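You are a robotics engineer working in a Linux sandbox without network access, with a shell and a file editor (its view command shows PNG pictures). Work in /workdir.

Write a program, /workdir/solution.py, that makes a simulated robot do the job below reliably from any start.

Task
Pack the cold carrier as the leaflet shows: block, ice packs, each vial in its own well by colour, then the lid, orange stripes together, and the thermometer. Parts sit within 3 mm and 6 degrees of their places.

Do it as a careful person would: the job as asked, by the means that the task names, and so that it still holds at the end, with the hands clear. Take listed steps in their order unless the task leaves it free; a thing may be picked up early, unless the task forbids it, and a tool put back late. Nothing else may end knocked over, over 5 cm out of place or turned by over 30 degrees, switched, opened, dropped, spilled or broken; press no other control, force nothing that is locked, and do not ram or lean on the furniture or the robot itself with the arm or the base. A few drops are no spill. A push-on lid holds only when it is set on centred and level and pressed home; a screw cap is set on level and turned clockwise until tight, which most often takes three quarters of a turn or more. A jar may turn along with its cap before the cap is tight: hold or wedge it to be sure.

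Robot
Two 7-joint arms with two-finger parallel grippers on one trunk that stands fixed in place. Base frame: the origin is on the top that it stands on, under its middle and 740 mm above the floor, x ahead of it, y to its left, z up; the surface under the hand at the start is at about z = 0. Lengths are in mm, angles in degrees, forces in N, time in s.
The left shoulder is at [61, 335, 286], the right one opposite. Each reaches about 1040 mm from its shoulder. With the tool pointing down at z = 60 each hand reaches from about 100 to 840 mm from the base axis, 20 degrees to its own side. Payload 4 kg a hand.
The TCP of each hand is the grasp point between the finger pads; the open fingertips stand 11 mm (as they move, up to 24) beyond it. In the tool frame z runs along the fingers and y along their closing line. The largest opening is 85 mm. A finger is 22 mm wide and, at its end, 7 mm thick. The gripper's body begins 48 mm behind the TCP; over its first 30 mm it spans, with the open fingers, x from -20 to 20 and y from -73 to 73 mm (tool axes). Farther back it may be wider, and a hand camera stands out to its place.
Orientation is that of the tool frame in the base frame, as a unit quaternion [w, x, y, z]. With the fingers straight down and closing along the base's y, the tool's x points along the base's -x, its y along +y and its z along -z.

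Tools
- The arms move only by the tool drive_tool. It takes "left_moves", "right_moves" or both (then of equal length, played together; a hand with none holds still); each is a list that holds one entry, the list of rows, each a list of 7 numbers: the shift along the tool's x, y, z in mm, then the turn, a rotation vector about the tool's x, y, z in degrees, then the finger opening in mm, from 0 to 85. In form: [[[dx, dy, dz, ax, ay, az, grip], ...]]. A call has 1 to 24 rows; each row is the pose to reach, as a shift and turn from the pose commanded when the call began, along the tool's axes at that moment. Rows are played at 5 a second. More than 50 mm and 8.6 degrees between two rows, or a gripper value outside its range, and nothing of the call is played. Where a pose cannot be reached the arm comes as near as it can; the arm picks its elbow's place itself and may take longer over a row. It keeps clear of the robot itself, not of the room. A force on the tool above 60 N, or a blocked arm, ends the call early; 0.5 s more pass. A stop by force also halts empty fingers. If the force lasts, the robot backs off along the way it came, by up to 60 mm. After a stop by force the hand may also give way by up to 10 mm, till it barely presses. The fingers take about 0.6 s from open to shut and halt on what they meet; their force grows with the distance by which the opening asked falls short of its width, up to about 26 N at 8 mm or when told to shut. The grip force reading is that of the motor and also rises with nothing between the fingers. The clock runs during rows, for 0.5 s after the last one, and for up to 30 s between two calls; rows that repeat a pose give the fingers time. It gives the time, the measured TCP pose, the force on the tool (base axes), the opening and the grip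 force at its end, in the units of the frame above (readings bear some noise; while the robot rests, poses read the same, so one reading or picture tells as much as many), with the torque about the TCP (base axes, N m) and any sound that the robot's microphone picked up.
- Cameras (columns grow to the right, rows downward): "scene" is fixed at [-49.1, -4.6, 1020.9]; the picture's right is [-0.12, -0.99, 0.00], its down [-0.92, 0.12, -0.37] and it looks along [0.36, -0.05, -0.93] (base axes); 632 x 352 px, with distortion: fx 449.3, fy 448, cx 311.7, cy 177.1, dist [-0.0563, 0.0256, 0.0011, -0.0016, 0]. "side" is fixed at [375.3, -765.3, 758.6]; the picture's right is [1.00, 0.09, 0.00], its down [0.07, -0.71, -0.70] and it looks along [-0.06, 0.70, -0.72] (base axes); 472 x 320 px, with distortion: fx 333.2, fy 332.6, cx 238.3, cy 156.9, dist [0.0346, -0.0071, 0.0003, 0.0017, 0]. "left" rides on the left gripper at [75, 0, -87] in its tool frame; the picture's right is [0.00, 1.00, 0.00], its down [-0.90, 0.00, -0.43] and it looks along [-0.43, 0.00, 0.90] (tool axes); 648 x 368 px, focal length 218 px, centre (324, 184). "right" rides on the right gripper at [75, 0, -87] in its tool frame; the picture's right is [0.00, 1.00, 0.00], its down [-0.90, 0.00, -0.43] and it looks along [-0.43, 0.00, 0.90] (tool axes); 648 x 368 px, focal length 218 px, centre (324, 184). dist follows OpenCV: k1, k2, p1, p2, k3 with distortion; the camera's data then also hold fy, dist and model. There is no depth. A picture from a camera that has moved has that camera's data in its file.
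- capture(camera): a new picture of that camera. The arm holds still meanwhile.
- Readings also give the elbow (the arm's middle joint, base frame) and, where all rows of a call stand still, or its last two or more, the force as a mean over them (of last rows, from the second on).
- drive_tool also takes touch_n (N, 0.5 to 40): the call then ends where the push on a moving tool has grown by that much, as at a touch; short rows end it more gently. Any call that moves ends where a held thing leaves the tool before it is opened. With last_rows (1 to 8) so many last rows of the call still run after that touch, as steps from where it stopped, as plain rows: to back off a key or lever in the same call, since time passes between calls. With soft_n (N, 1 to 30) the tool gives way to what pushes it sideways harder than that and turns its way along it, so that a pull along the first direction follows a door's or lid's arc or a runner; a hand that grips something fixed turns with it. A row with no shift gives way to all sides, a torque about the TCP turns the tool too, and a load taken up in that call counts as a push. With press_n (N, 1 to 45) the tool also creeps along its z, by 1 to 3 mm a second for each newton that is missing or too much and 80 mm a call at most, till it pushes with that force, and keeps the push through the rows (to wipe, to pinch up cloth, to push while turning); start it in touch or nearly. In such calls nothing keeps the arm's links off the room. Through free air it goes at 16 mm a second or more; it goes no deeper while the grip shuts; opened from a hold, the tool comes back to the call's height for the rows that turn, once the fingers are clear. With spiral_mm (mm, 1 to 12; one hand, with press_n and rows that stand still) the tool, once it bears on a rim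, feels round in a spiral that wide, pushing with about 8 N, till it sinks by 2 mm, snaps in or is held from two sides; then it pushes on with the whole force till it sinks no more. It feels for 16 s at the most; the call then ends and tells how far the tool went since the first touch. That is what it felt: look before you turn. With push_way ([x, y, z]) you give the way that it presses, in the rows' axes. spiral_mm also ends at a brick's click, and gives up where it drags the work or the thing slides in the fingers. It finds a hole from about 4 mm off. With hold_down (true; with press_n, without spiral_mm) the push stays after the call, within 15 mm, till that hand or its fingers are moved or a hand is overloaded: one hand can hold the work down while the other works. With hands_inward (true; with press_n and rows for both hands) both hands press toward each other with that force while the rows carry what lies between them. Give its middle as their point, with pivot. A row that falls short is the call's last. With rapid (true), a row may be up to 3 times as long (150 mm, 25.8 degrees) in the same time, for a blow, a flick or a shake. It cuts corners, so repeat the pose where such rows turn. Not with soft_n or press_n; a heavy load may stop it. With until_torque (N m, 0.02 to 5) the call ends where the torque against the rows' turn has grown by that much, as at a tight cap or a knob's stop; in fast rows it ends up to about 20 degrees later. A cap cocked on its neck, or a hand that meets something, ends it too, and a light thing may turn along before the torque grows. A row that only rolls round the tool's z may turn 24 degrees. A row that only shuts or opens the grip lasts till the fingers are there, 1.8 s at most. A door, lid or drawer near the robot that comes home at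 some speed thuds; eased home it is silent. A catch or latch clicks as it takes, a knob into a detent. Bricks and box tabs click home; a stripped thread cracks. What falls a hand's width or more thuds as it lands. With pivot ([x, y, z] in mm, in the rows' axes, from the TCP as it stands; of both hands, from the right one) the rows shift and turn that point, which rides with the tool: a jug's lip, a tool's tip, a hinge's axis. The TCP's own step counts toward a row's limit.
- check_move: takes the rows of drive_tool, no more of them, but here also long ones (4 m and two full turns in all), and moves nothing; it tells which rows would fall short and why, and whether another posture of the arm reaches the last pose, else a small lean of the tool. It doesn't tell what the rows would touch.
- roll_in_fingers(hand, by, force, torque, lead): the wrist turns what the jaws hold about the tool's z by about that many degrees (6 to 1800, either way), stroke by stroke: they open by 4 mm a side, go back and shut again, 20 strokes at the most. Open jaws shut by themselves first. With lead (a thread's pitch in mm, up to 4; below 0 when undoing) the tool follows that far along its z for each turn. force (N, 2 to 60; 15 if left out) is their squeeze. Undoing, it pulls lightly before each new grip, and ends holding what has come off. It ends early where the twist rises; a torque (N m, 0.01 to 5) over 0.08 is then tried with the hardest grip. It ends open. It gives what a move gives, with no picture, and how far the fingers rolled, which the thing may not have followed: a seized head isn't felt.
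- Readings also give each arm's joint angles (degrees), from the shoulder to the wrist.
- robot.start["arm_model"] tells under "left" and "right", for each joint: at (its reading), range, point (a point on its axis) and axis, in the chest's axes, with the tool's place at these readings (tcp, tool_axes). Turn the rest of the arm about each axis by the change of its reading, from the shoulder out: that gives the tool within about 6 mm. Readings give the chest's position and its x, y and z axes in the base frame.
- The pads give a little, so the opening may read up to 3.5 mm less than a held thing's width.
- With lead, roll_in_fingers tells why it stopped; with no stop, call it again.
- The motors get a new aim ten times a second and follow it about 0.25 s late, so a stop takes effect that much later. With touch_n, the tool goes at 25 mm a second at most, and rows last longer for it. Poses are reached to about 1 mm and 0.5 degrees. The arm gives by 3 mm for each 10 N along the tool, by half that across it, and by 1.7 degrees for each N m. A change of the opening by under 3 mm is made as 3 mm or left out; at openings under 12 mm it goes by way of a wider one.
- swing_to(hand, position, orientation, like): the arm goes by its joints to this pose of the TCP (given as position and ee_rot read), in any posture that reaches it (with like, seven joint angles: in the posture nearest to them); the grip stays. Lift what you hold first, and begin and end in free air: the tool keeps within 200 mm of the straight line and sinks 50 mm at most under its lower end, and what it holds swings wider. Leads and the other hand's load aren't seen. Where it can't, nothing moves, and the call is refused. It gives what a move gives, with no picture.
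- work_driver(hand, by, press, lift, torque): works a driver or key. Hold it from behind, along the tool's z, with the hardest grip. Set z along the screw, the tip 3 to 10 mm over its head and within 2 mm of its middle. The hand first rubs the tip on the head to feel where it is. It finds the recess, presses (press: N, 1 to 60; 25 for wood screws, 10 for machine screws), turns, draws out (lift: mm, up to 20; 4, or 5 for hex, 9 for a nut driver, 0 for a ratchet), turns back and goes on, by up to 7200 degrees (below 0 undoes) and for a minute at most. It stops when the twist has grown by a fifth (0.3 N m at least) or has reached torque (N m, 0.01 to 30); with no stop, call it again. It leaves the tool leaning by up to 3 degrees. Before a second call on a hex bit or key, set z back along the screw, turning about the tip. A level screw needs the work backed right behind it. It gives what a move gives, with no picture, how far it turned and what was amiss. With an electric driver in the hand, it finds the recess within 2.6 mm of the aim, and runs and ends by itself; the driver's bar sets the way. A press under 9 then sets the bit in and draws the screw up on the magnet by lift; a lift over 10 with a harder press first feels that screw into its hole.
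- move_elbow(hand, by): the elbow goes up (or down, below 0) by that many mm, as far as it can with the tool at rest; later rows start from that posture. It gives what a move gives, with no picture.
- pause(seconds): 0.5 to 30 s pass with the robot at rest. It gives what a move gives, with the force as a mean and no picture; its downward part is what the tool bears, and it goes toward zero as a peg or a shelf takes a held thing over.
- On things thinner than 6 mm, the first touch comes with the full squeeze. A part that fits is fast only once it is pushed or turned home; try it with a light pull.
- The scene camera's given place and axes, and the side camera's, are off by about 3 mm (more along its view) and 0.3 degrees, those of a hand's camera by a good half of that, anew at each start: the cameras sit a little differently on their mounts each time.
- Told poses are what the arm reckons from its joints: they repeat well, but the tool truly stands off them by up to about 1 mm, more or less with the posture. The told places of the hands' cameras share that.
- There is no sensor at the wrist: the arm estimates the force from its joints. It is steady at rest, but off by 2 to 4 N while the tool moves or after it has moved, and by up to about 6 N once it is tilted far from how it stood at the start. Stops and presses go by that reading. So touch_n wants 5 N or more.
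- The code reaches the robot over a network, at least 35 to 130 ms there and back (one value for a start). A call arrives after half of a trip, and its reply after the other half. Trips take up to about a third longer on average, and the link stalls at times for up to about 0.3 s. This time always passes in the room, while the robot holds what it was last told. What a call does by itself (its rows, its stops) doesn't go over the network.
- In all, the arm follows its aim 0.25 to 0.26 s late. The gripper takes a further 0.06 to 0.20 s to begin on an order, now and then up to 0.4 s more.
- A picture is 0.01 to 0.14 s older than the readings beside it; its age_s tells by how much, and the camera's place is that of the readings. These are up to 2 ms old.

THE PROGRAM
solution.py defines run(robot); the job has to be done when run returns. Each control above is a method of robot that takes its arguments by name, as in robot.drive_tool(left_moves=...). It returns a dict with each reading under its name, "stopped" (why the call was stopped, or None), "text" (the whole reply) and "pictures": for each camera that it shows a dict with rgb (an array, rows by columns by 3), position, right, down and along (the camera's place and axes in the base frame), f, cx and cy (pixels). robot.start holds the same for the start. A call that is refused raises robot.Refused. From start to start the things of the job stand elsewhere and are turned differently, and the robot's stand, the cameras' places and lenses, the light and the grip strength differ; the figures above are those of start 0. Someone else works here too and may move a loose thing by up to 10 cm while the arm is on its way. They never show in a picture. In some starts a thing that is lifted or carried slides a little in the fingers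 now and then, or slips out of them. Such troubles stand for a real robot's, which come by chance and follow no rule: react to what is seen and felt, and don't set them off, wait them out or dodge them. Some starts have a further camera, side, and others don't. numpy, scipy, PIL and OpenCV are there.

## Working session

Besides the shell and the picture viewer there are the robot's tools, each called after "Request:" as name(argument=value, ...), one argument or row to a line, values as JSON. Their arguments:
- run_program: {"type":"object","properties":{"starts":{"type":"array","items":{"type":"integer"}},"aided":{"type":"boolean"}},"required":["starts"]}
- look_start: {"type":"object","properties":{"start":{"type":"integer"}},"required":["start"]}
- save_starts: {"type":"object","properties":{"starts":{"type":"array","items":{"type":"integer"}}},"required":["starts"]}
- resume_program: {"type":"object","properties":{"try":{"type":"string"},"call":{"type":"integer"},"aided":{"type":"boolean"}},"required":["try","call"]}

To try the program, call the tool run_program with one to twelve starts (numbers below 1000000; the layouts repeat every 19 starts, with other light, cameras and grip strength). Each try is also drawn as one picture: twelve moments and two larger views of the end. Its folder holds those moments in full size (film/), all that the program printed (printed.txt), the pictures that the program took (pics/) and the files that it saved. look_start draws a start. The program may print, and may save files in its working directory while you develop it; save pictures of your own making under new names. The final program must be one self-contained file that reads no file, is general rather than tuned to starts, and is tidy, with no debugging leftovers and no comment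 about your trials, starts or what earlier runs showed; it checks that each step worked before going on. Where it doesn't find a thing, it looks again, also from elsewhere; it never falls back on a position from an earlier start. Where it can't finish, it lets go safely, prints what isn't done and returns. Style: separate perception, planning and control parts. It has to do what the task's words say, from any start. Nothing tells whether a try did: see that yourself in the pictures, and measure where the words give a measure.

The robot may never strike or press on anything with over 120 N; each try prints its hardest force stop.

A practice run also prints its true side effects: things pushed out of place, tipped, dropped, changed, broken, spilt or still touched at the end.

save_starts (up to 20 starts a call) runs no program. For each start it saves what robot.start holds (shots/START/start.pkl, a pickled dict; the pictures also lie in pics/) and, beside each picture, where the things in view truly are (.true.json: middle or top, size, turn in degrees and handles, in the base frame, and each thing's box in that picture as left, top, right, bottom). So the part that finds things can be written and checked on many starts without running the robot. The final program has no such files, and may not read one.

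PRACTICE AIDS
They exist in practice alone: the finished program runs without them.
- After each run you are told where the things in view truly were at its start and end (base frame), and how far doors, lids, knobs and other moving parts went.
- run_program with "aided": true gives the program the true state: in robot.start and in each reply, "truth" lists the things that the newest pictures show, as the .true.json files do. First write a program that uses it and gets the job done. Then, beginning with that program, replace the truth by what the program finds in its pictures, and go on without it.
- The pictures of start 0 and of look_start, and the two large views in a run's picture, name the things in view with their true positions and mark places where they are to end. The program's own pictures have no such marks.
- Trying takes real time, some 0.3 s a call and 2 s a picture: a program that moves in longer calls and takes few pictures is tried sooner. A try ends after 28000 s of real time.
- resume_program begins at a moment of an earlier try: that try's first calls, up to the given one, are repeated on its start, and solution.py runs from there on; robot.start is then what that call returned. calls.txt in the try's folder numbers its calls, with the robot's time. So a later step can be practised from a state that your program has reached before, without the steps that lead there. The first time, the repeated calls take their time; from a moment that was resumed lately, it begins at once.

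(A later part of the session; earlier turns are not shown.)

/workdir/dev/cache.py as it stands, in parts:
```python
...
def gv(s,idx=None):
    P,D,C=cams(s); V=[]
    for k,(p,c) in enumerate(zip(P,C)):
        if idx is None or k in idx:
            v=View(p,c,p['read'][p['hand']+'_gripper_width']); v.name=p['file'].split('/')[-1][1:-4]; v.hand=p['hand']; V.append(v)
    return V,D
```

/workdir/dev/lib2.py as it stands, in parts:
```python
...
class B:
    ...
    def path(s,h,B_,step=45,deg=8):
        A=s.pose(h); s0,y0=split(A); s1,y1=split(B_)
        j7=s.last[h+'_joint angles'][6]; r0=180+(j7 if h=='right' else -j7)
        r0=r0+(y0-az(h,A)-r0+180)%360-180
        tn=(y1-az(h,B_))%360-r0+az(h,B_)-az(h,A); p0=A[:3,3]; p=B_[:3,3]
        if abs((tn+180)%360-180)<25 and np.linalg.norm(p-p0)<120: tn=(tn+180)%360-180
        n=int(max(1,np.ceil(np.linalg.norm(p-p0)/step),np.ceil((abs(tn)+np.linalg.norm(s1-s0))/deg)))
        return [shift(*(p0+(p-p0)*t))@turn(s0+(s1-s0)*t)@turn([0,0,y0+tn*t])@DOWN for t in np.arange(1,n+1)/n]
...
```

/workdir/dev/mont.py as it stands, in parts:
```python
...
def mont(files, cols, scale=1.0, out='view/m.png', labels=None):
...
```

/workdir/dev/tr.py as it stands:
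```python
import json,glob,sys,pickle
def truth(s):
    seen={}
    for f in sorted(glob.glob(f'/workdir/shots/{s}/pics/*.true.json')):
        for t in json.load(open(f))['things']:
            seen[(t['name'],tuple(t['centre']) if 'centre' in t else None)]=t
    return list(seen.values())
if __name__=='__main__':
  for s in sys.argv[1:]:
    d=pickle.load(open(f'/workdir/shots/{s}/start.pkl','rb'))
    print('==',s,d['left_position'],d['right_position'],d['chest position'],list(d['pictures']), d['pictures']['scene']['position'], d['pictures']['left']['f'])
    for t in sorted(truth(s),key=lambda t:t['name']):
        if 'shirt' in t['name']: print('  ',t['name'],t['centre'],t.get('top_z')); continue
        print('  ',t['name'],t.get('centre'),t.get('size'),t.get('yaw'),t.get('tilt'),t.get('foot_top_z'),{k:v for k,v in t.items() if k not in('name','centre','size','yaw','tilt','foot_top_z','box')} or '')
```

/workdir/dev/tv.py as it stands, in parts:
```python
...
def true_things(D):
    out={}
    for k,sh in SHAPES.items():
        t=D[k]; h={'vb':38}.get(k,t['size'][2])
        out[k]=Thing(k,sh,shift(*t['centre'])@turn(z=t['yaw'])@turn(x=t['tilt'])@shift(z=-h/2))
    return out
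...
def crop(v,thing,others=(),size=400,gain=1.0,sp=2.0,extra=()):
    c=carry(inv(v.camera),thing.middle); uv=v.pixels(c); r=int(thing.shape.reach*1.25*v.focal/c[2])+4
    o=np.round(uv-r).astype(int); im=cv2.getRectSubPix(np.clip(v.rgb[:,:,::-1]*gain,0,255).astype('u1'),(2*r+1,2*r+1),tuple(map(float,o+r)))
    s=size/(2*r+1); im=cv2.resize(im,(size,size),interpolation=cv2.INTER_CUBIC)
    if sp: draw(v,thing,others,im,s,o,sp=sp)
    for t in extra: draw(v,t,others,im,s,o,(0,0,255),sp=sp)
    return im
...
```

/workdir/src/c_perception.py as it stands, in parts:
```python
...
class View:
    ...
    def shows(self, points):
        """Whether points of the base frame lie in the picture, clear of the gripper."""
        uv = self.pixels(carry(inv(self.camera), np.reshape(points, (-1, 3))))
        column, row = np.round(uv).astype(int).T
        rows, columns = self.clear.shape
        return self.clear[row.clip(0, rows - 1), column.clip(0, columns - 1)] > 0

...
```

```bash
cd /workdir; cat dev/lib2.py dev/tv.py dev/cache.py dev/data.py dev/s2.py dev/s1.py
```

```text
import numpy as np, cv2, pickle, time
from scipy.spatial.transform import Rotation
def shift(x=0,y=0,z=0):
    T=np.eye(4); T[:3,3]=x,y,z; return T
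def turn(v):
    T=np.eye(4); T[:3,:3]=Rotation.from_rotvec(np.radians(v)).as_matrix(); return T
def rotvec(T): return np.degrees(Rotation.from_matrix(T[:3,:3]).as_rotvec())
inv=np.linalg.inv
DOWN=np.diag([-1.,1,-1,1])
SH={'left':np.array([61,335.,286]),'right':np.array([61,-335.,286])}
def ext(w): return np.sqrt(57.15**2-(w/2-5.8)**2)-32.8
def tool(p,yaw,lean=0): return shift(*p)@turn([0,0,yaw])@DOWN@turn([0,lean,0])
def split(T):
    z=T[:3,2]; ax=np.cross([0,0,-1.],z); n=np.linalg.norm(ax); sw=np.degrees(ax/n*np.arctan2(n,-z[2])) if n>1e-9 else np.zeros(3)
    M=turn(-sw)@T@DOWN; return sw,np.degrees(np.arctan2(M[1,0],M[0,0]))
def az(h,T): d=T[:3,3]-309.5*T[:3,2]-SH[h]; return np.degrees(np.arctan2(d[1],d[0]))
class B:
    def __init__(s,robot):
        s.r=robot; s.last=robot.start; s.grip={h:85 for h in SH}; s.n=0; s.truth=robot.start.get('truth')
    def pose(s,h):
        q=s.last[h+'_ee_rot']; T=shift(*s.last[h+'_position']); T[:3,:3]=Rotation.from_quat([*q[1:],q[0]]).as_matrix(); return T
    def path(s,h,B_,step=45,deg=8):
        A=s.pose(h); s0,y0=split(A); s1,y1=split(B_)
        j7=s.last[h+'_joint angles'][6]; r0=180+(j7 if h=='right' else -j7)
        r0=r0+(y0-az(h,A)-r0+180)%360-180
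        tn=(y1-az(h,B_))%360-r0+az(h,B_)-az(h,A); p0=A[:3,3]; p=B_[:3,3]
        if abs((tn+180)%360-180)<25 and np.linalg.norm(p-p0)<120: tn=(tn+180)%360-180
        n=int(max(1,np.ceil(np.linalg.norm(p-p0)/step),np.ceil((abs(tn)+np.linalg.norm(s1-s0))/deg)))
        return [shift(*(p0+(p-p0)*t))@turn(s0+(s1-s0)*t)@turn([0,0,y0+tn*t])@DOWN for t in np.arange(1,n+1)/n]
    def rows(s,h,part):
        I=inv(s.pose(h)); return [[*map(float,(I@Q)[:3,3]),*map(float,rotvec(I@Q)),s.grip[h]] for Q in part]
    def go(s,h,T,g=None,step=42,hold=0,quiet=False,**kw):
        if g is not None: s.grip[h]=g
        path=s.path(h,T,step,7.5); path+=[path[-1]]*hold
        while path:
            part,path=path[:22],path[22:]
            s.last=s.r.drive_tool(**{h+'_moves':[s.rows(h,part)]},**kw)
            if s.last['stopped'] or np.linalg.norm(s.pose(h)[:3,3]-part[-1][:3,3])>6: break
        M=s.pose(h)
        if not quiet: print('go',h[0],T[:3,3].round(1),'err',(M-T)[:3,3].round(1),rotvec(M@inv(T)).round(1),(s.last['stopped'] or '')[:200],'F',s.last[h+'_ft_force'],'w',s.last[h+'_gripper_width'],'t',s.last['time_s'],'j',np.round(s.last[h+'_joint angles']).astype(int))
        return s.last
    def cap(s,c,name=None):
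        r=s.r.capture(camera=c); s.truth=r.get('truth')
        pic=dict(r['pictures'][c]); pic['truth']=r.get('truth'); pic['read']={k:v for k,v in s.last.items() if k not in('pictures','truth','text')}; pic['hand']=c
        pickle.dump(pic,open('p%03d_%s.pkl'%(s.n,name or c),'wb')); s.n+=1
        return pic
import sys; sys.path.insert(0,'/workdir/dev')
from data import *
from sol import *
import sol, time
import fcal3, fcal
def told(p):
    T=np.eye(4); T[:3,0]=p['right']; T[:3,1]=p['down']; T[:3,2]=p['along']; T[:3,3]=p['position']
    U,_,V=np.linalg.svd(T[:3,:3]); T[:3,:3]=U@V; return T
def views(P):
    cal={}
    for h in('left','right'):
        E=[fcal.one(p,np.array([11.45,42.87,44.25,49.5,-26.13]),1)[0] for p in P if p['hand']==h and p['read'][h+'_gripper_width']>84][:5]
        if not E: continue
        e=np.median(E,0); cal[h]=shift(*(CAMERA_MOUNT[:3,:3].T@e[:3]))@turn(*e[3:6])
    V=[]
    for p in P:
        v=View(p,told(p)@cal[p['hand']],p['read'][p['hand']+'_gripper_width']); v.name=p['file'].split('/')[-1][1:-4]; v.hand=p['hand']; V.append(v)
    return V
SHAPES=dict(base=BASE,block=BLOCK,lid=LID,th=THERMOMETER,vb=BOARD,ib=BOARD,ice0=ICE_PACK,ice1=ICE_PACK,**VIALS)
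def true_things(D):
    out={}
    for k,sh in SHAPES.items():
        t=D[k]; h={'vb':38}.get(k,t['size'][2])
        out[k]=Thing(k,sh,shift(*t['centre'])@turn(z=t['yaw'])@turn(x=t['tilt'])@shift(z=-h/2))
    return out
def draw(v,thing,others=(),im=None,s=1,o=(0,0),col=(0,255,0),sp=2.0):
    ol=Outline.of(thing.shape,sp); pts,_,uv,al,ln=(a[0] for a in ol.project(v,thing.pose[None]))
    use=(ln>0)&~ol.hidden(v,thing.pose,pts,others)
    for q in uv[use]: 
        x,y=np.round((q-o+.5)*s-.5).astype(int)
        if 0<=y<im.shape[0]-1 and 0<=x<im.shape[1]-1: im[y:y+1+(s>3),x:x+1+(s>3)]=col
def crop(v,thing,others=(),size=400,gain=1.0,sp=2.0,extra=()):
    c=carry(inv(v.camera),thing.middle); uv=v.pixels(c); r=int(thing.shape.reach*1.25*v.focal/c[2])+4
    o=np.round(uv-r).astype(int); im=cv2.getRectSubPix(np.clip(v.rgb[:,:,::-1]*gain,0,255).astype('u1'),(2*r+1,2*r+1),tuple(map(float,o+r)))
    s=size/(2*r+1); im=cv2.resize(im,(size,size),interpolation=cv2.INTER_CUBIC)
    if sp: draw(v,thing,others,im,s,o,sp=sp)
    for t in extra: draw(v,t,others,im,s,o,(0,0,255),sp=sp)
    return im
LEVEL=(20,20,.3,.1,.1,20); FREE=(20,20,20,20,20,20)
import sys; sys.path.insert(0,'/workdir/dev')
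from tv import *
def cams(s):
    f='/workdir/view/cam%d.pkl'%s
    P,D=get(s)
    if not os.path.exists(f): pickle.dump([v.camera for v in views(P)],open(f,'wb'))
    return P,D,pickle.load(open(f,'rb'))
def gv(s,idx=None):
    P,D,C=cams(s); V=[]
    for k,(p,c) in enumerate(zip(P,C)):
        if idx is None or k in idx:
            v=View(p,c,p['read'][p['hand']+'_gripper_width']); v.name=p['file'].split('/')[-1][1:-4]; v.hand=p['hand']; V.append(v)
    return V,D
import sys; sys.path.insert(0,'/workdir/dev')
from pk import *
from tr import truth as shot_truth
import os
COL=['black','blue','green','red','white','yellow']
def get(s):
    d=glob.glob('/workdir/runs/0*_start%d/truth.pkl'%s)[0]; T=pickle.load(open(d,'rb')); P=load(os.path.dirname(d).split('/')[-1])
    D={}; v=[t for t in T if t['name']=='frozen vial']; assert len(v)==6
    for c,t in zip(COL,v): D[c]=t
    for k,t in enumerate(t for t in T if t['name']=='ice pack'): D['ice%d'%k]=t
    for k,n in dict(base='cold carrier base',block='cold block',lid='cold carrier lid',th='dial thermometer',vb='vial board',ib='ice pack board',leaf='cold carrier leaflet').items():
        D[k]=[t for t in T if t['name']==n][0]
    return P,D
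import sys; sys.path.insert(0,'/workdir/dev')
from cache import *
UP=(20,20,.4,.1,.1,20); Z=(20,20,10,.1,.1,20); FREE=(20,)*6
idx=eval(sys.argv[1])
for s in map(int,sys.argv[2:]):
    V,D=gv(s,idx); T=true_things(D); c=D['leaf']['centre']; vb=D['vb']['centre']
    big=[T[k] for k in('base','lid','block','ice0','ice1','ib')]+[Thing('leaf',LEAFLET,shift(c[0]-97,c[1])@turn(z=D['leaf']['yaw']+90)@LEAFLET_STANCE),Thing('vb',VIAL_BOARD,T['vb'].pose)]
    AREA=(max(50,vb[0]-260),vb[0]+260,vb[1]-260,vb[1]+260)
    for k in ['white','black','green','th']:
        sh=SHAPES[k]; t=time.time()
        if k=='th': S=stances(sh,6,heights=(4,))+stances(sh,6,[(180,0)],(0,16))+stances(sh,8,[(90,0)],(0,))+stances(sh,8,[(45,0)],(0,)); step=6; fr=FREE
        elif k=='white': S=stances(sh,5,heights=(2,))+stances(sh,6,[(90,0)],(0,)); step=5; fr=FREE
        else: S=stances(sh,5,heights=(2,)); step=5; fr=Z
        C=search(sh,S,AREA,V,step,fr,80)
        t1=time.time()-t; R=[]
        for c in C[:6]:
            p=fit(sh,c,V,big,fr); j=judge(sh,p,V,big); m=carry(p,sh.middle)
            R.append((j[0]+.5*j[1],'%.2f/%.2f d%.0f t%.0f'%(j[0],j[1],norm(m-D[k]['centre']),tilt(p))))
        print(s,k,D[k]['tilt'],'%.1f %.1f'%(t1,time.time()-t-t1),' | '.join(r[1] for r in sorted(R)[::-1][:4]),flush=True)
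import sys; sys.path.insert(0,'/workdir/dev')
from cache import *
AREA=(60,640,-600,620); UP=(20,20,.4,.1,.1,20); Z=(20,20,10,.1,.1,20)
for s in map(int,sys.argv[1:]):
    V,D=gv(s,range(2,14)); T=true_things(D); line=''
    for k,sh,st,step,fr in [('base',BASE,dict(),14,UP),('lid',LID,dict(heights=(12,)),16,Z),('vb',BOARD,dict(yaws=(0,180)),20,UP),('block',BLOCK,dict(heights=(12,),yaws=(0,180)),8,Z),('ice0',ICE_PACK,dict(heights=(4,),yaws=(0,180)),10,Z),('leaf',LEAFLET,None,20,UP)]:
        t=time.time()
        if k=='leaf':
            S=[turn(z=-90+a)@shift(z=132.5)@turn(x=54) for a in(-8,-4,0,4,8)]; C=search(sh,S,(480,760,-300,350),V,step,fr,30)
        else: C=search(sh,stances(sh,step,**st),AREA,V,step,fr,30)
        t1=time.time()-t; R=[]
        for c in C[:3]:
            p=fit(sh,c,V,[],fr); j=judge(sh,p,V,[]); m=carry(p,sh.middle) if k!='leaf' else p[:3,3]
            keys={'vb':['vb','ib'],'ice0':['ice0','ice1']}.get(k,[k]); q=min(keys,key=lambda q:norm(m[:2]-D[q]['centre'][:2]))
            R.append('%.2f/%.2f d%.0f a%.0f'%(j[0],j[1],norm(m[:2]-D[q]['centre'][:2]),wrap(heading(p[:,0])-D[q]['yaw'])))
        print(s,k,'%.1f %.1f'%(t1,time.time()-t-t1),' | '.join(R),flush=True)
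```

```bash
cd /workdir; cat dev/fcal.py dev/fcal3.py dev/tab.py dev/pk.py dev/mont.py; cat solution.py | tail -40; python3 dev/tab.py; ls runs
```

```text
import sys; sys.path.insert(0,'/workdir/dev')
from fing import *
from scipy.optimize import least_squares
from scipy.ndimage import map_coordinates, gaussian_filter1d
al=np.array([-0.4304,0,0.9027]); al/=np.linalg.norm(al); ri=np.array([0,1.,0]); dn=np.cross(al,ri); AX=np.array([ri,dn,al]); C0=np.array([75.1,0,-87.1])
from scipy.spatial.transform import Rotation as Rot
def pr(P,e):
    Q=(P-C0-e[:3])@AX.T@Rot.from_rotvec(np.radians(e[3:6])).as_matrix(); return Q[:,:2]/Q[:,2:]*218.3+[323.5,183.5]
def seg(a,b,n,f0=.12,f1=.88):
    a=np.array(a,float);b=np.array(b,float); t=np.linspace(f0,f1,n)[:,None]; return a+(b-a)*t, np.tile((b-a)/np.linalg.norm(b-a),(n,1))
def model(d):
    hx,yi,yo,zt,zr,hx2=d; P=[];T=[];S=[];I=[]
    for s in(1,-1):
        L=[(seg([hx,s*yi,zt],[-hx2,s*yi,zt],10,.2,.85),1),(seg([-hx2,s*yi,zt],[-hx2,s*yi,zr],16),1),(seg([hx,s*yi,zt],[hx,s*yi,zr],16),-1),(seg([hx,s*yo,zt],[hx,s*yo,zr],10,.4,.9),1),(seg([hx,s*yi,zr],[hx,s*yo,zr],4,.3,.7),-1),(seg([hx,s*yo,zt],[hx,s*yi,zt],4,.3,.7),1)]
        for k,((p,t),pol) in enumerate(L): P.append(p);T.append(t);S+= [pol*s]*len(p); I+=[k]*len(p)
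    return np.vstack(P),np.vstack(T),np.array(S),np.array(I)
def meas(g,uv,n,reach):
    s=np.arange(-reach-1,reach+1.01,.25); t=np.c_[n[:,1],-n[:,0]]
    pro=0
    for a in(-1,0,1):
        q=uv[:,None]+s[None,:,None]*n[:,None]+a*t[:,None]; pro=pro+map_coordinates(g,[q[...,1],q[...,0]],order=1)/3
    d=gaussian_filter1d(pro,2.4,axis=1,order=1,mode='nearest')*4
    k=np.argmax(d[:,4:-4],1)+4; i=np.arange(len(k)); a,b,c=d[i,k-1],d[i,k],d[i,k+1]
    off=s[k]+.25*np.clip(.5*(a-c)/np.minimum(a-2*b+c,-1e-9),-1,1)
    return off,b,(pro[i,np.minimum(k+10,len(s)-1)]-pro[i,np.maximum(k-10,0)])
def one(p,d,gam,sig=(1.2,.1)):
    g=(p['rgb'].astype(float)/255)**gam@[.3,.59,.11]; e=np.zeros(7); P,T,S,I=model(d)
    for reach in(7,4,2.5,2):
        uv=pr(P,e); t=pr(P+T*.1,e)-uv; t/=np.linalg.norm(t,axis=1)[:,None]; n=np.c_[-t[:,1],t[:,0]]*S[:,None]
        off,st,_=meas(g,uv,n,reach); q=uv+off[:,None]*n; w=np.clip(st/np.percentile(st,60),0,1)**.5*(st>0.1*np.percentile(st,60))
        w=np.nan_to_num(w)
        f=lambda e:np.r_[w*(((q-pr(P,e))*n).sum(1)-e[6])/.15,e[:3]/sig[0],e[3:6]/sig[1],e[6]/.3]
        e=least_squares(f,e,loss='soft_l1').x
    return e,q,n,w,((q-pr(P,e))*n).sum(1)-e[6],I
if __name__=='__main__':
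  for gam in(1,2.2):
    d=np.array([10.8,43,49.5,8.7,-27.5,10.8])
    for it in range(4):
        R=[one(p,d,gam) for p in pics]; E=np.array([r[0] for r in R]); m=np.r_[E.mean(0)[:6],0]
        f=lambda d:np.concatenate([w*(((q-pr(model(d)[0],e-m))*n).sum(1)-e[6]) for e,q,n,w,_,_ in R])/.15
        d=least_squares(f,d,loss='soft_l1').x
        res=np.array([r[4] for r in R]); I=R[0][5]
        print(gam,d.round(2),E.mean(0).round(2),E.std(0).round(2),[round(float(np.median(res[:,I==k])),2) for k in range(6)],[round(float(np.median(abs(res[:,I==k]))),2) for k in range(6)])
    print(E[:2].round(2)); print(np.corrcoef(E[:,:3].T,mounts[:,:3].T)[:3,3:].round(2))
import fcal
from fcal import *
def model(d):
    zt,yb,yc,yd,zr=d; P=[];T=[];S=[];I=[]
    for s in(1,-1):
        L=[(seg([7,s*yb,zt],[-7,s*yb,zt],10,0,1),1),(seg([-11,s*yb,4],[-11,s*yb,-23],14,0,1),1),(seg([11,s*yc,4],[11,s*yc,-23],14,0,1),-1),(seg([11,s*yd,-8],[11,s*yd,-23],8,0,1),1),(seg([11,s*46,zr],[11,s*48.5,zr],4,0,1),-1)]
        for k,((p,t),pol) in enumerate(L): P.append(p);T.append(t);S+= [pol*s]*len(p); I+=[k]*len(p)
    return np.vstack(P),np.vstack(T),np.array(S),np.array(I)
fcal.model=model
if __name__=='__main__':
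    d=np.array([11,42.6,44,49.5,-27.5])
    for it in range(4):
        R=[one(p,d,1) for p in pics]; E=np.array([r[0] for r in R]); m=E.mean(0)
        f=lambda d:np.concatenate([w*(((q-pr(model(d)[0],e-m))*n).sum(1)-(e-m)[6]) for e,q,n,w,_,_ in R])/.15
        d=least_squares(f,d,loss='soft_l1').x
        res=np.array([r[4] for r in R]); I=R[0][5]
        print(d.round(2),E.mean(0).round(2),E.std(0).round(2),[round(float(np.median(res[:,I==k])),2) for k in range(5)],[round(float(np.median(abs(res[:,I==k]))),2) for k in range(5)])
    P=load('006')
    for sl in (P[:14],P[20:26]):
        E=np.array([one(p,d,1)[0] for p in sl]); print(np.median(E,0).round(2),E.std(0).round(2))
import sys; sys.path.insert(0,'/workdir/dev')
from tr import *
for s in range(19):
    T=truth(s)+truth(s+19)+truth(s+38)
    seen={}
    for t in T:
        if 'centre' not in t or 'shirt' in t['name']: continue
        seen.setdefault((t['name'],round(t['centre'][0]/8),round(t['centre'][1]/8)),t)
    def g(n): 
        out=[]
        for k,t in seen.items():
            if k[0]==n and not any(abs(o['centre'][0]-t['centre'][0])+abs(o['centre'][1]-t['centre'][1])<12 for o in out): out.append(t)
        return out
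    f=lambda t:'(%d,%d,%d|%d%s)'%(*t['centre'],t['yaw'],',t%d'%t['tilt'] if t['tilt'] else '')
    v=lambda t:'(%d,%d,%d%s)'%(*t['centre'],',t%d y%d'%(t['tilt'],t['yaw']) if t['tilt'] else '')
    print(s,'base',*map(f,g('cold carrier base')),'blk',*map(f,g('cold block')),'lid',*map(f,g('cold carrier lid')),'th',*map(f,g('dial thermometer')),'VB',*map(f,g('vial board')),'IB',*map(f,g('ice pack board')),'leaf',*map(f,g('cold carrier leaflet')))
    print('     ice',*map(f,g('ice pack')),'vials',*map(v,g('frozen vial')))
import pickle,glob,cv2,numpy as np,sys
sys.path.insert(0,'/workdir/dev')
from mont import mont
def load(run,pat='*'):
    fs=sorted(glob.glob(f'/workdir/runs/{run}*/p[0-9]*{pat}.pkl'))
    return [dict(pickle.load(open(f,'rb')),file=f) for f in fs]
def bgr(p): return np.ascontiguousarray(p['rgb'][:,:,::-1])
def rect(p,o,u,v,W,H,s):
    """picture of the plane o + a u + b v, a in +-W/2, b in +-H/2, s px per mm"""
    a,b=np.meshgrid((np.arange(int(W*s))+.5)/s-W/2,H/2-(np.arange(int(H*s))+.5)/s)
    P=np.array(o)+a[...,None]*np.array(u)+b[...,None]*np.array(v)-p['position']
    z=P@p['along']; x=P@p['right']/z*p['f']+p['cx']; y=P@p['down']/z*p['f']+p['cy']
    return cv2.remap(bgr(p),x.astype('f4')-.5,y.astype('f4')-.5,cv2.INTER_CUBIC)
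def top(p,c,yaw,z,W,H,s,gain=1.0,grid=10,gamma=1.0):
    a=np.radians(yaw); u=np.array([np.cos(a),np.sin(a),0]); v=np.array([-np.sin(a),np.cos(a),0])
    im=rect(p,[c[0],c[1],z],u,v,W,H,s)
    im=np.clip((im/255.)**gamma*255*gain,0,255).astype('u1')
    if grid:
        for x in range(-int(W/2)//grid*grid,int(W/2)+1,grid):
            X=int((x+W/2)*s); cv2.line(im,(X,0),(X,8),(0,0,255),1)
            if x%(2*grid)==0: cv2.putText(im,str(x),(X-10,22),0,.4,(0,255,255),1)
            for y in range(-int(H/2)//grid*grid,int(H/2)+1,grid):
                cv2.circle(im,(X,int((H/2-y)*s)),1,(0,255,0),-1)
        for y in range(-int(H/2)//grid*grid,int(H/2)+1,grid):
            Y=int((H/2-y)*s); cv2.line(im,(0,Y),(8,Y),(0,0,255),1)
            if y%(2*grid)==0: cv2.putText(im,str(y),(10,Y+4),0,.4,(0,255,255),1)
    return im
import sys, cv2, numpy as np
def mont(files, cols, scale=1.0, out='view/m.png', labels=None):
    ims=[cv2.imread(f) if isinstance(f,str) else f for f in files]
    ims=[cv2.resize(i,None,fx=scale,fy=scale,interpolation=cv2.INTER_CUBIC) for i in ims]
    h=max(i.shape[0] for i in ims); w=max(i.shape[1] for i in ims)
    rows=(len(ims)+cols-1)//cols
    M=np.zeros((rows*h,cols*w,3),np.uint8)
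    for k,i in enumerate(ims):
        r,c=divmod(k,cols); M[r*h:r*h+i.shape[0],c*w:c*w+i.shape[1]]=i
        if labels: cv2.putText(M,str(labels[k]),(c*w+4,r*h+16),0,0.55,(0,255,255),2)
    cv2.imwrite(out,M)
if __name__=='__main__':
    mont(sys.argv[4:],int(sys.argv[2]),float(sys.argv[3]),sys.argv[1],[f.split('/')[-1][:-4] for f in sys.argv[4:]])
        path=s.path(h,T,step,7.5); path+=[path[-1]]*hold
        while path:
            part,path=path[:22],path[22:]
            s.last=s.r.drive_tool(**{h+'_moves':[s.rows(h,part)]},**kw)
            if s.last['stopped'] or np.linalg.norm(s.pose(h)[:3,3]-part[-1][:3,3])>6: break
        M=s.pose(h)
        if not quiet: print('go',h[0],T[:3,3].round(1),'err',(M-T)[:3,3].round(1),rotvec(M@inv(T)).round(1),(s.last['stopped'] or '')[:200],'F',s.last[h+'_ft_force'],'w',s.last[h+'_gripper_width'],'t',s.last['time_s'],'j',np.round(s.last[h+'_joint angles']).astype(int))
        return s.last
    def cap(s,c,name=None):
        r=s.r.capture(camera=c); s.truth=r.get('truth')
        pic=dict(r['pictures'][c]); pic['truth']=r.get('truth'); pic['read']={k:v for k,v in s.last.items() if k not in('pictures','truth','text')}; pic['hand']=c
        pickle.dump(pic,open('p%03d_%s.pkl'%(s.n,name or c),'wb')); s.n+=1
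        return pic
def run(robot):
    b=B(robot); T={}
    def note():
        for t in b.truth or []:
            if 'centre' in t: T[(t['name'],round(t['centre'][0]/5),round(t['centre'][1]/5))]=t
    note()
    for c in('left','right'):
        pic=dict(robot.start['pictures'][c]); pic['hand']=c; pic['read']={k:v for k,v in robot.start.items() if k not in('pictures','truth','text')}; pic['truth']=b.truth
        pickle.dump(pic,open('p%03d_start.pkl'%b.n,'wb')); b.n+=1
    def view(h,p,name,yaw=180):
        p=np.array(p,float); r=np.hypot(*(p[:2]-SH[h][:2]))
        if r<260: p[2]=max(p[2],np.sqrt(260**2-r*r)+286-309.5)
        b.go(h,tool(p,yaw),hold=1,quiet=True); b.cap(h,name); note()
    b.go('right',tool([400,-400,300],180),quiet=True) if b.pose('left')[1,3]<330 else None
    b.go('left',tool([400,520,300],180),quiet=True)
    for p in [(480,-40),(300,-40),(300,-260),(480,-260),(480,-480),(300,-480)]: view('right',[*p,300],'hi')
    for p in [(480,480),(480,300),(480,120),(300,120),(300,300),(300,480)]: view('left',[*p,300],'hi')
    vb=[t for t in T.values() if t['name']=='vial board'][0]['centre']
    for d in [(-70,-160),(130,-160),(130,-20),(-70,-20),(-70,120),(130,120)]: view('right',[vb[0]+d[0],vb[1]+d[1],185],'lo')
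    th=[t for t in T.values() if t['name']=='dial thermometer'][0]
    vs=sorted([t for t in T.values() if t['name']=='frozen vial'],key=lambda t:(t['centre'][2],t['centre'][0]))[:2]
    for t,n in [(th,'th')]+[(v,'vial') for v in vs]:
        c=t['centre']; x=min(c[0],vb[0]+170)
        b.go('right',tool([*b.pose('right')[:2,3],230],180),quiet=True)
        b.go('right',tool([x,c[1]+70,230],180),quiet=True)
        view('right',[x,c[1]+70,140],n); view('right',[x,c[1],120],n)
    pickle.dump(list(T.values()),open('truth.pkl','wb'))
0 base (408,-63,26|1) blk (458,-204,37|87) lid (447,208,63|-90) th (462,-383,28|-90) VB (387,-308,19|-90) IB (387,208,8|-90) leaf (644,-50,133|-90)
     ice (307,258,37|-90) (307,158,37|-90) vials (362,-233,29) (362,-308,29) (337,-446,25) (297,-233,29) (240,-323,25) (251,-446,25)
1 base (445,147,26|101) blk (450,-17,37|-170) lid (447,408,63|-90) th (462,-183,28|-90) VB (387,-108,19|-90) IB (387,408,8|-90) leaf (644,150,133|-90)
     ice (307,458,37|-90) (307,358,37|-90) vials (362,-33,29) (362,-108,29) (362,-183,29) (297,-33,29) (297,-108,29) (191,-167,25)
2 base (422,193,26|-2) blk (450,-43,37|138) lid (446,419,63|-91) th (390,-278,24|44,t180) VB (387,-108,19|-90) IB (386,420,8|-91) leaf (647,125,133|-91)
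     ice (307,471,37|-91) (306,371,37|-91) vials (362,-33,29) (362,-108,29) (362,-183,29) (297,-33,29) (222,-98,6,t89 y101) (196,-181,25)
3 base (324,-65,26|7) blk (435,-230,37|78) lid (440,214,63|-90) th (540,-506,24|20,t180) VB (387,-308,19|-90) IB (380,214,8|-90) leaf (644,-50,133|-90)
     ice (300,264,37|-90) (300,164,37|-90) vials (362,-233,29) (362,-308,29) (362,-383,29) (297,-233,29) (297,-308,29) (344,-447,25)
4 base (325,-77,26|-4) blk (396,-228,37|110) lid (399,201,63|1) th (426,-416,28|-78) VB (337,-358,19|-78) IB (330,169,8|-90) leaf (594,-100,133|-90)
     ice (250,219,37|-90) (249,119,37|-90) vials (297,-290,29) (313,-363,29) (328,-437,29) (233,-304,29) (249,-377,29) (193,-444,25)
5 base (390,-51,26|25) blk (440,-238,37|-44) lid (448,211,63|-92) th (462,-383,28|-90) VB (387,-308,19|-90) IB (388,213,8|-92) leaf (644,-50,133|-90)
     ice (309,266,37|-92) (306,166,37|-92) vials (362,-233,29) (362,-308,29) (396,-479,25) (297,-233,29) (297,-308,29) (359,-471,25)
6 base (413,-72,26|5) blk (448,-246,37|69) lid (472,213,63|-89) th (462,-383,28|-90) VB (387,-308,19|-90) IB (383,208,8|-89) leaf (646,-33,133|-90)
     ice (302,257,37|-89) (304,157,37|-89) vials (362,-233,29) (362,-308,29) (362,-383,29) (297,-233,29) (297,-308,29) (320,-448,25)
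7 base (433,-50,26|70) blk (348,-234,37|0) lid (449,216,63|-89) th (463,-234,28|0) VB (388,-309,19|0) IB (389,215,8|-89) leaf (644,-50,133|-90)
     ice (308,263,37|-89) (310,163,37|-89) vials (313,-334,29) (388,-334,29) (349,-466,25) (313,-399,29) (388,-399,29) (239,-370,25)
8 base (357,193,26|-7) blk (473,-27,37|-26) lid (445,419,63|-88) th (455,-180,28|-92) VB (382,-103,19|-92) IB (385,417,8|-88) leaf (647,131,133|-90)
     ice (303,465,37|-88) (306,365,37|-88) vials (360,-27,29) (357,-102,29) (375,-256,25) (295,-25,29) (292,-100,29) (203,-244,25)
9 base (189,-48,26|46) blk (376,-215,37|12) lid (367,237,63|0) th (483,-307,24|48,t180) VB (287,-308,19|-90) IB (287,208,8|-90) leaf (544,-50,133|-90)
     ice (207,258,37|-90) (207,158,37|-90) vials (262,-233,29) (262,-308,29) (262,-383,29) (197,-233,29) (139,-347,25) (225,-474,25)
10 base (373,193,26|-7) blk (455,-27,37|118) lid (497,452,63|-178) th (595,-79,16|-86,t90) VB (379,-106,19|-89) IB (380,421,8|-90) leaf (644,150,133|-90)
     ice (300,470,37|-90) (301,370,37|-90) vials (353,-31,29) (354,-106,29) (417,-255,25) (288,-32,29) (289,-107,29) (364,-259,25)
11 base (373,-60,26|-158) blk (436,-237,37|85) lid (422,223,63|-99) th (524,-449,16|-97,t90) VB (387,-308,19|-90) IB (381,194,8|-85) leaf (644,-50,133|-90)
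     ice (297,237,37|-85) (305,137,37|-85) vials (362,-233,29) (362,-308,29) (373,-456,25) (297,-233,29) (238,-320,25) (297,-383,29)
12 base (428,188,26|177) blk (443,-26,37|15) lid (526,439,63|-3) th (530,-194,19|-53,t41) VB (387,-108,19|-90) IB (387,408,8|-90) leaf (644,150,133|-90)
     ice (307,458,37|-90) (307,358,37|-90) vials (362,-33,29) (362,-108,29) (350,-260,25) (297,-33,29) (297,-108,29) (297,-183,29)
13 base (335,-64,26|174) blk (462,-268,37|-90) lid (441,210,63|-88) th (462,-383,28|-90) VB (387,-308,19|-90) IB (381,208,8|-88) leaf (644,-50,133|-90)
     ice (299,255,37|-88) (303,155,37|-88) vials (362,-233,29) (362,-308,29) (356,-471,25) (297,-233,29) (297,-308,29) (177,-431,25)
14 base (189,149,26|99) blk (397,-82,37|-76) lid (347,408,63|-90) th (362,-183,28|-90) VB (287,-108,19|-90) IB (287,408,8|-90) leaf (544,150,133|-90)
     ice (207,458,37|-90) (207,358,37|-90) vials (262,-33,29) (262,-108,29) (262,-183,29) (197,-33,29) (197,-108,29) (76,-186,25)
15 base (359,-86,26|-2) blk (462,-268,37|-90) lid (447,208,63|-90) th (462,-383,28|-90) VB (387,-308,19|-90) IB (387,208,8|-90) leaf (643,-63,133|-89)
     ice (307,258,37|-90) (307,158,37|-90) vials (362,-233,29) (362,-308,29) (362,-383,29) (297,-233,29) (297,-308,29) (362,-467,25)
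16 base (395,-67,26|-4) blk (468,-281,37|-76) lid (447,208,63|-90) th (567,-433,24|55,t180) VB (378,-302,19|-90) IB (387,208,8|-90) leaf (644,-50,133|-90)
     ice (307,258,37|-90) (307,158,37|-90) vials (353,-227,29) (353,-302,29) (353,-377,29) (288,-227,29) (288,-302,29) (330,-447,25)
17 base (201,-31,26|-33) blk (394,-275,37|95) lid (325,232,63|-92) th (362,-383,28|-90) VB (287,-308,19|-90) IB (285,223,8|-91) leaf (548,-65,133|-90)
     ice (206,275,37|-91) (204,175,37|-91) vials (262,-233,29) (262,-308,29) (262,-383,29) (197,-233,29) (197,-308,29) (220,-446,25)
18 base (328,190,26|-175) blk (436,20,37|97) lid (447,408,63|-90) th (606,-153,24|-62,t180) VB (387,-108,19|-90) IB (387,408,8|-90) leaf (644,150,133|-90)
     ice (307,458,37|-90) (307,358,37|-90) vials (362,-33,29) (362,-108,29) (362,-183,29) (297,-33,29) (297,-108,29) (297,-183,29)
002_start12
003_start0
006_start0
007_start0
008_start0
009_start59
009_start60
009_start61
009_start62
009_start63
009_start64
009_start65
009_start66
009_start67
009_start68
010_start69
010_start70
010_start71
010_start72
010_start73
010_start74
010_start75
010_start76
010_start77
```

View /workdir/start0/pics/000_scene.png

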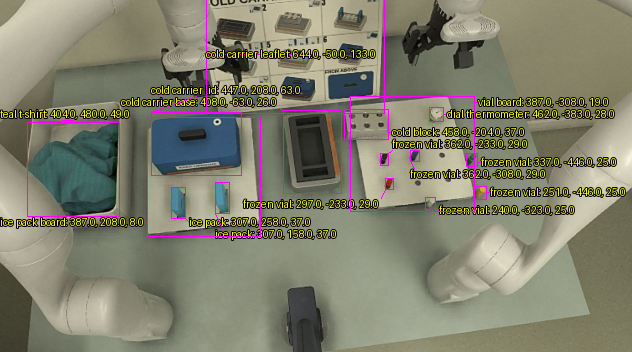

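```bash
cd /workdir; grep -n -i -B3 -A3 "left the tool" runs/007_start0/printed.txt | cut -c1-330 | head -60; ls runs/007_start0 | head -70 | tr '\n' ' '; python3 - <<'E'
import sys; sys.path.insert(0,'dev')
from tr import *
for s in range(19):
    T=truth(s); names=set(t['name'] for t in T)
    ib=[t for t in T if t['name']=='ice pack board'][0]
    print(s,[ (t['name'],np.round(t.get('centre',t.get('top'))).tolist(),t.get('size'),t.get('yaw')) for t in T if t['name'] not in('frozen vial','ice pack','ice pack board','vial board','cold block','cold carrier base','cold carrier lid','dial thermometer','cold carrier leaflet')][:1],ib['centre'])
E
```

```text
18-    [('ice pack', [340.0, -64.0, 49.0], -179.0, 0)]
19-go l [307.  258.   80.3] err [-0.6 -0.7  0.3] [-0.1  0.  -0.1]  F [0.4, -1.3, 1.0] w 40.5 0.0 t 57.8 
20-go l [307.  258.   80.3] err [-0.6 -0.7  0.4] [-0.1 -0.1 -0.1]  F [0.5, -1.4, 1.2] w 18.1 25.4 t 59.8 
21:go l [307.  258.  200.3] err [  0.   -0.4 -17.7] [-0.1 -0.3 -0.1] stopped in row 5 (left hand): the held thing left the tool; the commanded pose is now the  F [-0.3, -1.5, -2.8] w 0.0 19.2 t 61.3 
22-go l [475.9 -62.1 136. ] err [-0.5 -0.2  0.9] [ 0.  -0.2 -0.2]  F [1.0, -1.8, -0.4] w 0.0 19.3 t 65.6 
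23-go l [475.9 -62.1  70. ] err [-0.1 -0.7  1.4] [ 0.1 -0.1 -0.2]  F [-0.4, -1.7, -1.6] w 0.0 19.1 t 69.7 
24-   seat TCP z 71.4
calls.txt film film.png p000_block_held0.pkl p001_block_held1.pkl p002_block_done.pkl p003_ice_held0.pkl p004_ice_held1.pkl p005_ice_done.pkl p006_ice_held0.pkl p007_ice_held1.pkl p008_ice_done.pkl p009_green_held0.pkl p010_green_held1.pkl p011_green_done.pkl p012_black_held0.pkl p013_black_held1.pkl p014_black_done.pkl p015_blue_held0.pkl p016_blue_held1.pkl p017_blue_done.pkl p018_lid_held0.pkl p019_lid_held1.pkl p020_lid_done.pkl p021_thermo_held0.pkl p022_thermo_held1.pkl p023_thermo_done.pkl p024_scene.pkl pics printed.txt solution.py Traceback (most recent call last):
  File "<stdin>", line 6, in <module>
NameError: name 'np' is not defined
```

```bash
cd /workdir; python3 - <<'E'
import cv2,numpy as np,sys
sys.path.insert(0,'dev')
from mont import mont
a=cv2.imread('start0/pics/000_side.png'); print(a.shape)
import glob
print(glob.glob('runs/007_start0/film/*'))
mont(['start0/pics/000_side.png'],1,3.0,'view/m.png')
E
```

```text
(320, 472, 3)
['runs/007_start0/film/11_191s.png', 'runs/007_start0/film/02_32s.png', 'runs/007_start0/film/09_156s.png', 'runs/007_start0/film/05_80s.png', 'runs/007_start0/film/04_70s.png', 'runs/007_start0/film/00_0s.png', 'runs/007_start0/film/06_98s.png', 'runs/007_start0/film/03_52s.png', 'runs/007_start0/film/01_20s.png', 'runs/007_start0/film/07_110s.png', 'runs/007_start0/film/08_133s.png', 'runs/007_start0/film/10_174s.png']
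```

View /workdir/view/m.png

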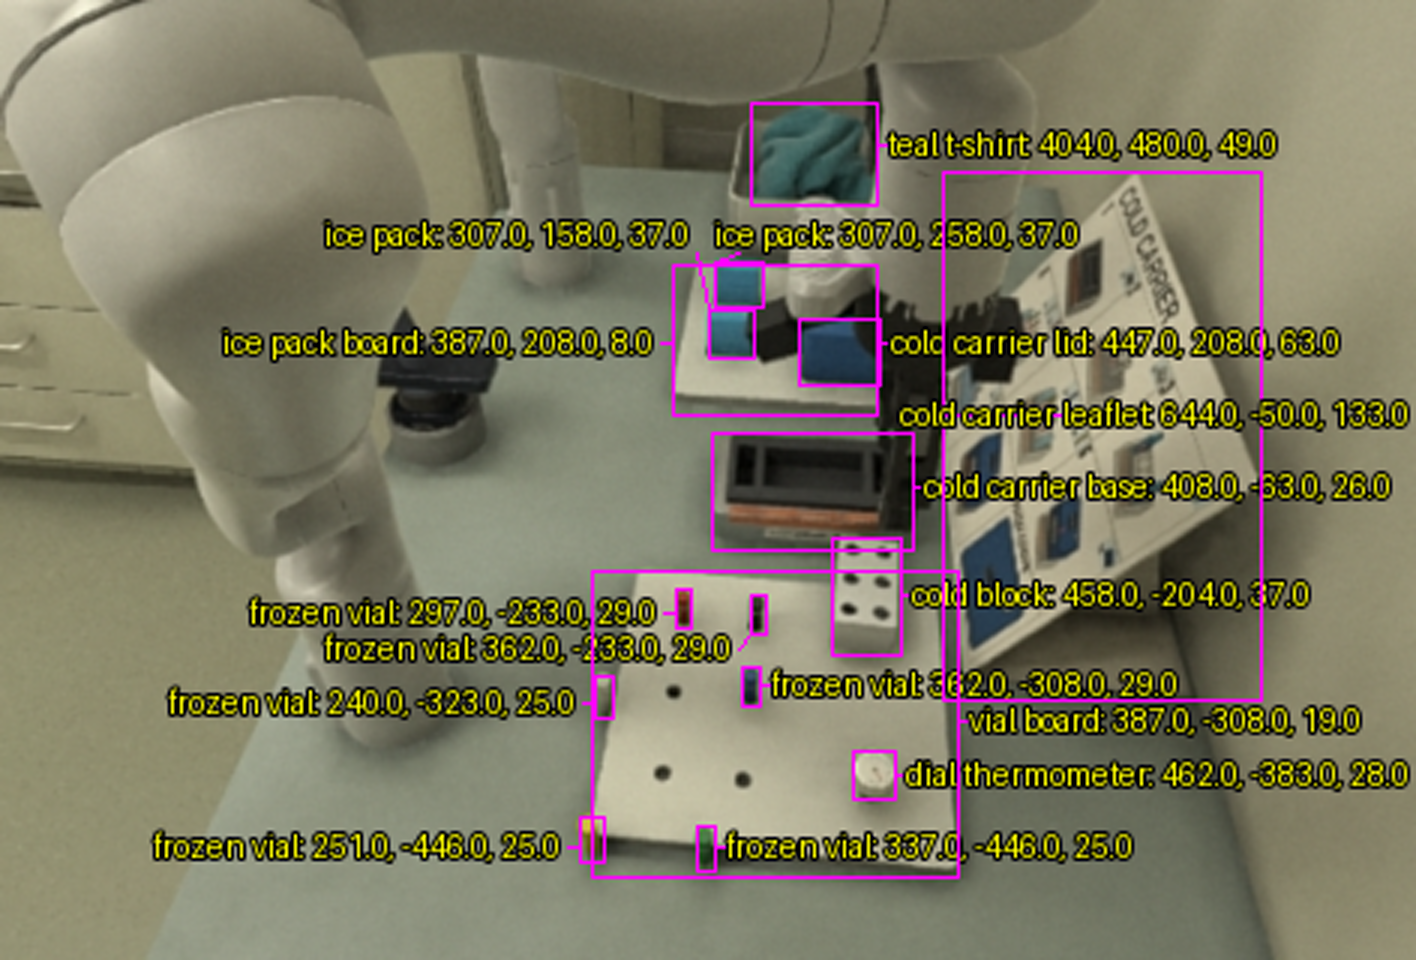

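```bash
cd /workdir; sed -n 24,34p runs/007_start0/printed.txt | cut -c1-220; python3 - <<'E'
import sys; sys.path.insert(0,'dev')
import numpy as np
from tr import *
for s in range(19):
    T=truth(s)+truth(s+19)+truth(s+38)
    ib=[t for t in T if t['name']=='ice pack board'][0]
    o={}
    for t in T:
        if t['name'] not in('frozen vial','ice pack','ice pack board','vial board','cold block','cold carrier base','cold carrier lid','dial thermometer','cold carrier leaflet'): o[t['name']]=(np.round(t.get('centre',t.get('top'))).astype(int).tolist(),t.get('size'),t.get('yaw'))
    print(s,o,ib['centre'][:2])
from mont import mont
import glob
mont(sorted(glob.glob('runs/007_start0/film/*'))[3:9],2,1.0,'view/m.png')
E
```

```text
   seat TCP z 71.4
go l [475.9 -62.1  70. ] err [ 1.2 -0.5  0.3] [ 0.  -0.2 -0.1]  F [2.1, -2.8, -3.5] w 27.2 0.1 t 71.4 
    []
go l [400. 330. 300.] err [-0.9  0.   0.3] [-0.3 -0.3  0.1]  F [1.4, -2.5, -0.4] w 85.1 0.1 t 78.4 
go r [ 337.  -446.    61.3] err [ 1.  -0.9  0.1] [0.  0.5 0.5]  F [-1.0, -1.3, 0.9] w 34.8 0.0 t 83.8 
go r [ 337.  -446.    61.3] err [ 1.  -0.9  0.1] [0.  0.5 0.5]  F [-1.0, -1.3, 0.9] w 13.1 25.9 t 85.8 
go r [ 337.  -446.   191.3] err [ 1.4 -0.7  0.3] [0.  0.5 0.5]  F [-0.1, -1.6, 1.4] w 13.1 25.7 t 88.0 
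go r [373.7 -49.4 133. ] err [-0.2 -0.5  0.3] [-0.   0.3  0.4]  F [-0.3, -1.0, 2.8] w 13.1 26.4 t 93.3 
go r [373.7 -49.4  70. ] err [-0.3  0.3 31.5] [ 0.  -0.1  0.5] stopped in row 11 (right hand): the force on the tool changed by as much as was asked; the F [0.6, -2.0, 3.2] w 13.1 25.8 t 96.1 
   seat TCP z 101.5
go r [373.4 -49.1 101.5] err [-1.  -0.9 -0.1] [-0.   0.5  0.5]  F [1.2, -0.7, 1.9] w 20.7 0.1 t 97.6 
0 {'teal t-shirt': ([404, 480, 49], None, None)} [387.0, 208.0]
1 {'teal t-shirt': ([404, 680, 49], None, None)} [387.0, 408.0]
2 {'teal t-shirt': ([404, 680, 49], None, None), 'laundry basket': ([427, 688, 43], [286.0, 214.0, 85.0], 0.0)} [386.0, 420.0]
3 {} [380.0, 214.0]
4 {} [330.0, 169.0]
5 {'teal t-shirt': ([404, 480, 49], None, None)} [388.0, 213.0]
6 {} [383.0, 208.0]
7 {} [389.0, 215.0]
8 {'teal t-shirt': ([404, 680, 49], None, None), 'laundry basket': ([427, 688, 43], [286.0, 214.0, 85.0], 0.0)} [385.0, 417.0]
9 {} [287.0, 208.0]
10 {'teal t-shirt': ([404, 680, 49], None, None), 'laundry basket': ([427, 688, 43], [286.0, 214.0, 85.0], 0.0)} [380.0, 421.0]
11 {} [381.0, 194.0]
12 {'teal t-shirt': ([404, 680, 49], None, None), 'laundry basket': ([427, 688, 43], [286.0, 214.0, 85.0], 0.0)} [387.0, 408.0]
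13 {'teal t-shirt': ([404, 480, 49], None, None)} [381.0, 208.0]
14 {'teal t-shirt': ([304, 680, 49], None, None), 'laundry basket': ([327, 688, 43], [286.0, 214.0, 85.0], 0.0)} [287.0, 408.0]
15 {} [387.0, 208.0]
16 {} [387.0, 208.0]
17 {'teal t-shirt': ([304, 480, 49], None, None)} [285.0, 223.0]
18 {'teal t-shirt': ([404, 680, 49], None, None), 'laundry basket': ([427, 688, 43], [286.0, 214.0, 85.0], 0.0)} [387.0, 408.0]
```

View /workdir/view/m.png

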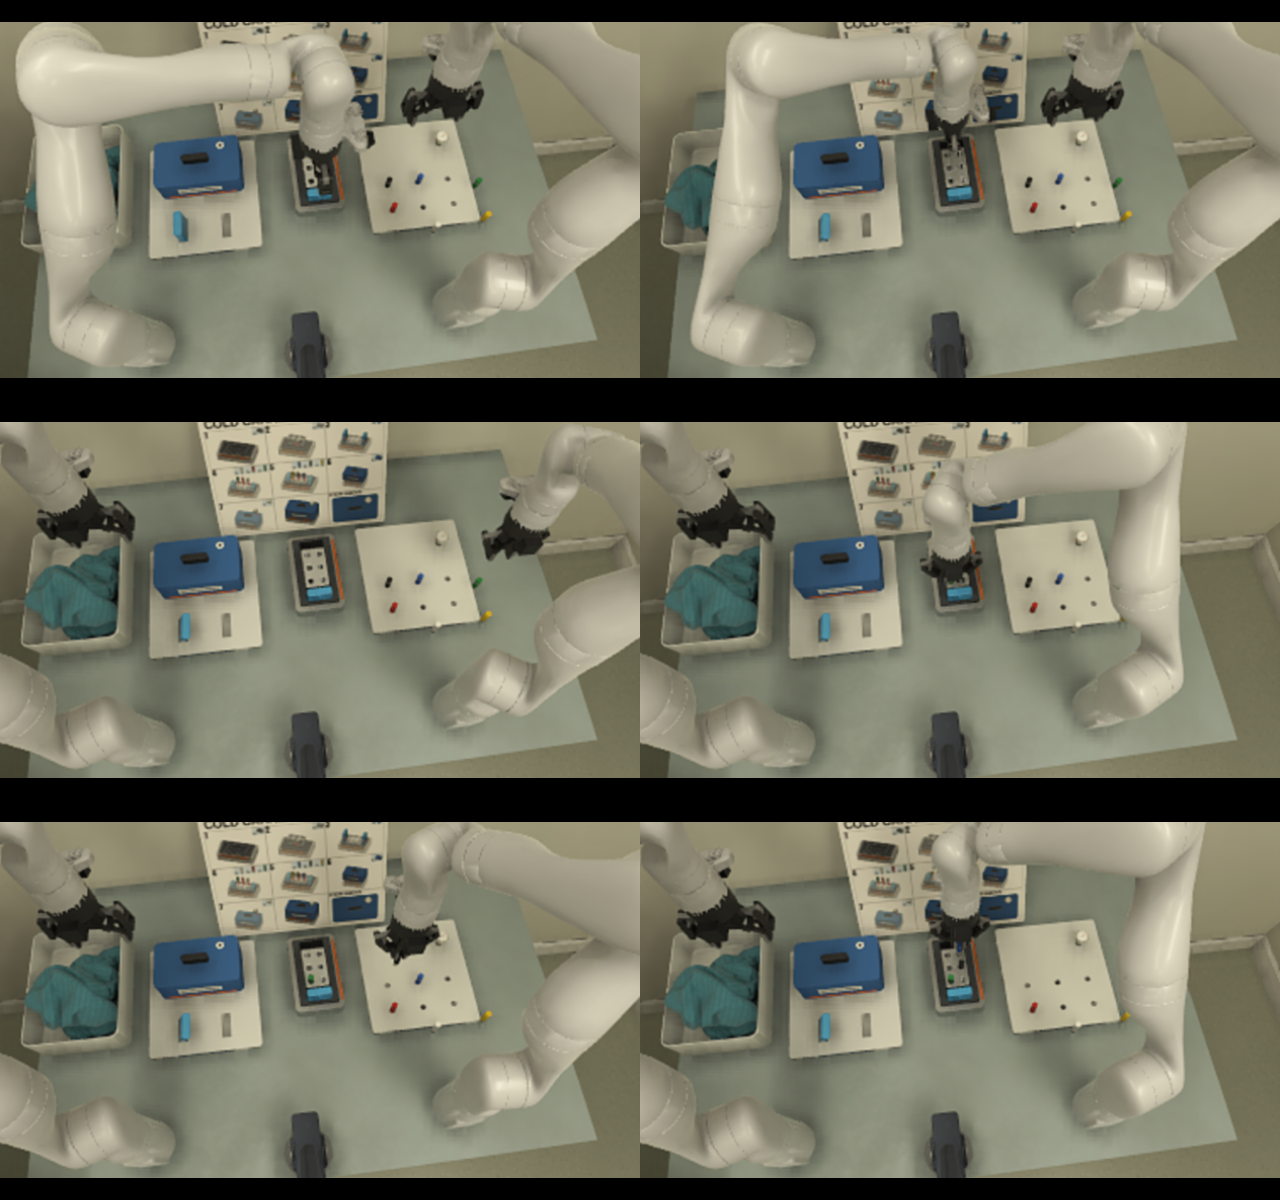

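```bash
cd /workdir
cat > dev/w1.py <<'E'
import sys; sys.path.insert(0,'/workdir/dev')
from cache import *
ims=[];L=[]
for s in (59,60,63,66,71,76):
    V,D=gv(s,range(2,26)); T=true_things(D); t=T['white']; print(s,D['white']['centre'],D['white']['tilt'])
    oth=[T[k] for k in T if k!='white']
    R=sorted([(norm(v.eye-t.middle),i) for i,v in enumerate(V) if v.shows(t.middle)[0]])
    for d,i in [R[0],R[1],R[2],R[4],R[6],R[8]]:
        ims.append(crop(V[i],t,oth,size=220,sp=0)); L.append('%d %s %d'%(s,V[i].name,d))
mont(ims,6,1,'view/m.png',L)
E
python3 dev/w1.py
```

```text
59 [222.0, -98.0, 6.0] 89
60 [297.0, -308.0, 29.0] 0
63 [297.0, -308.0, 29.0] 0
66 [139.0, -347.0, 25.0] 0
71 [197.0, -108.0, 29.0] 0
76 [240.0, -323.0, 25.0] 0
```

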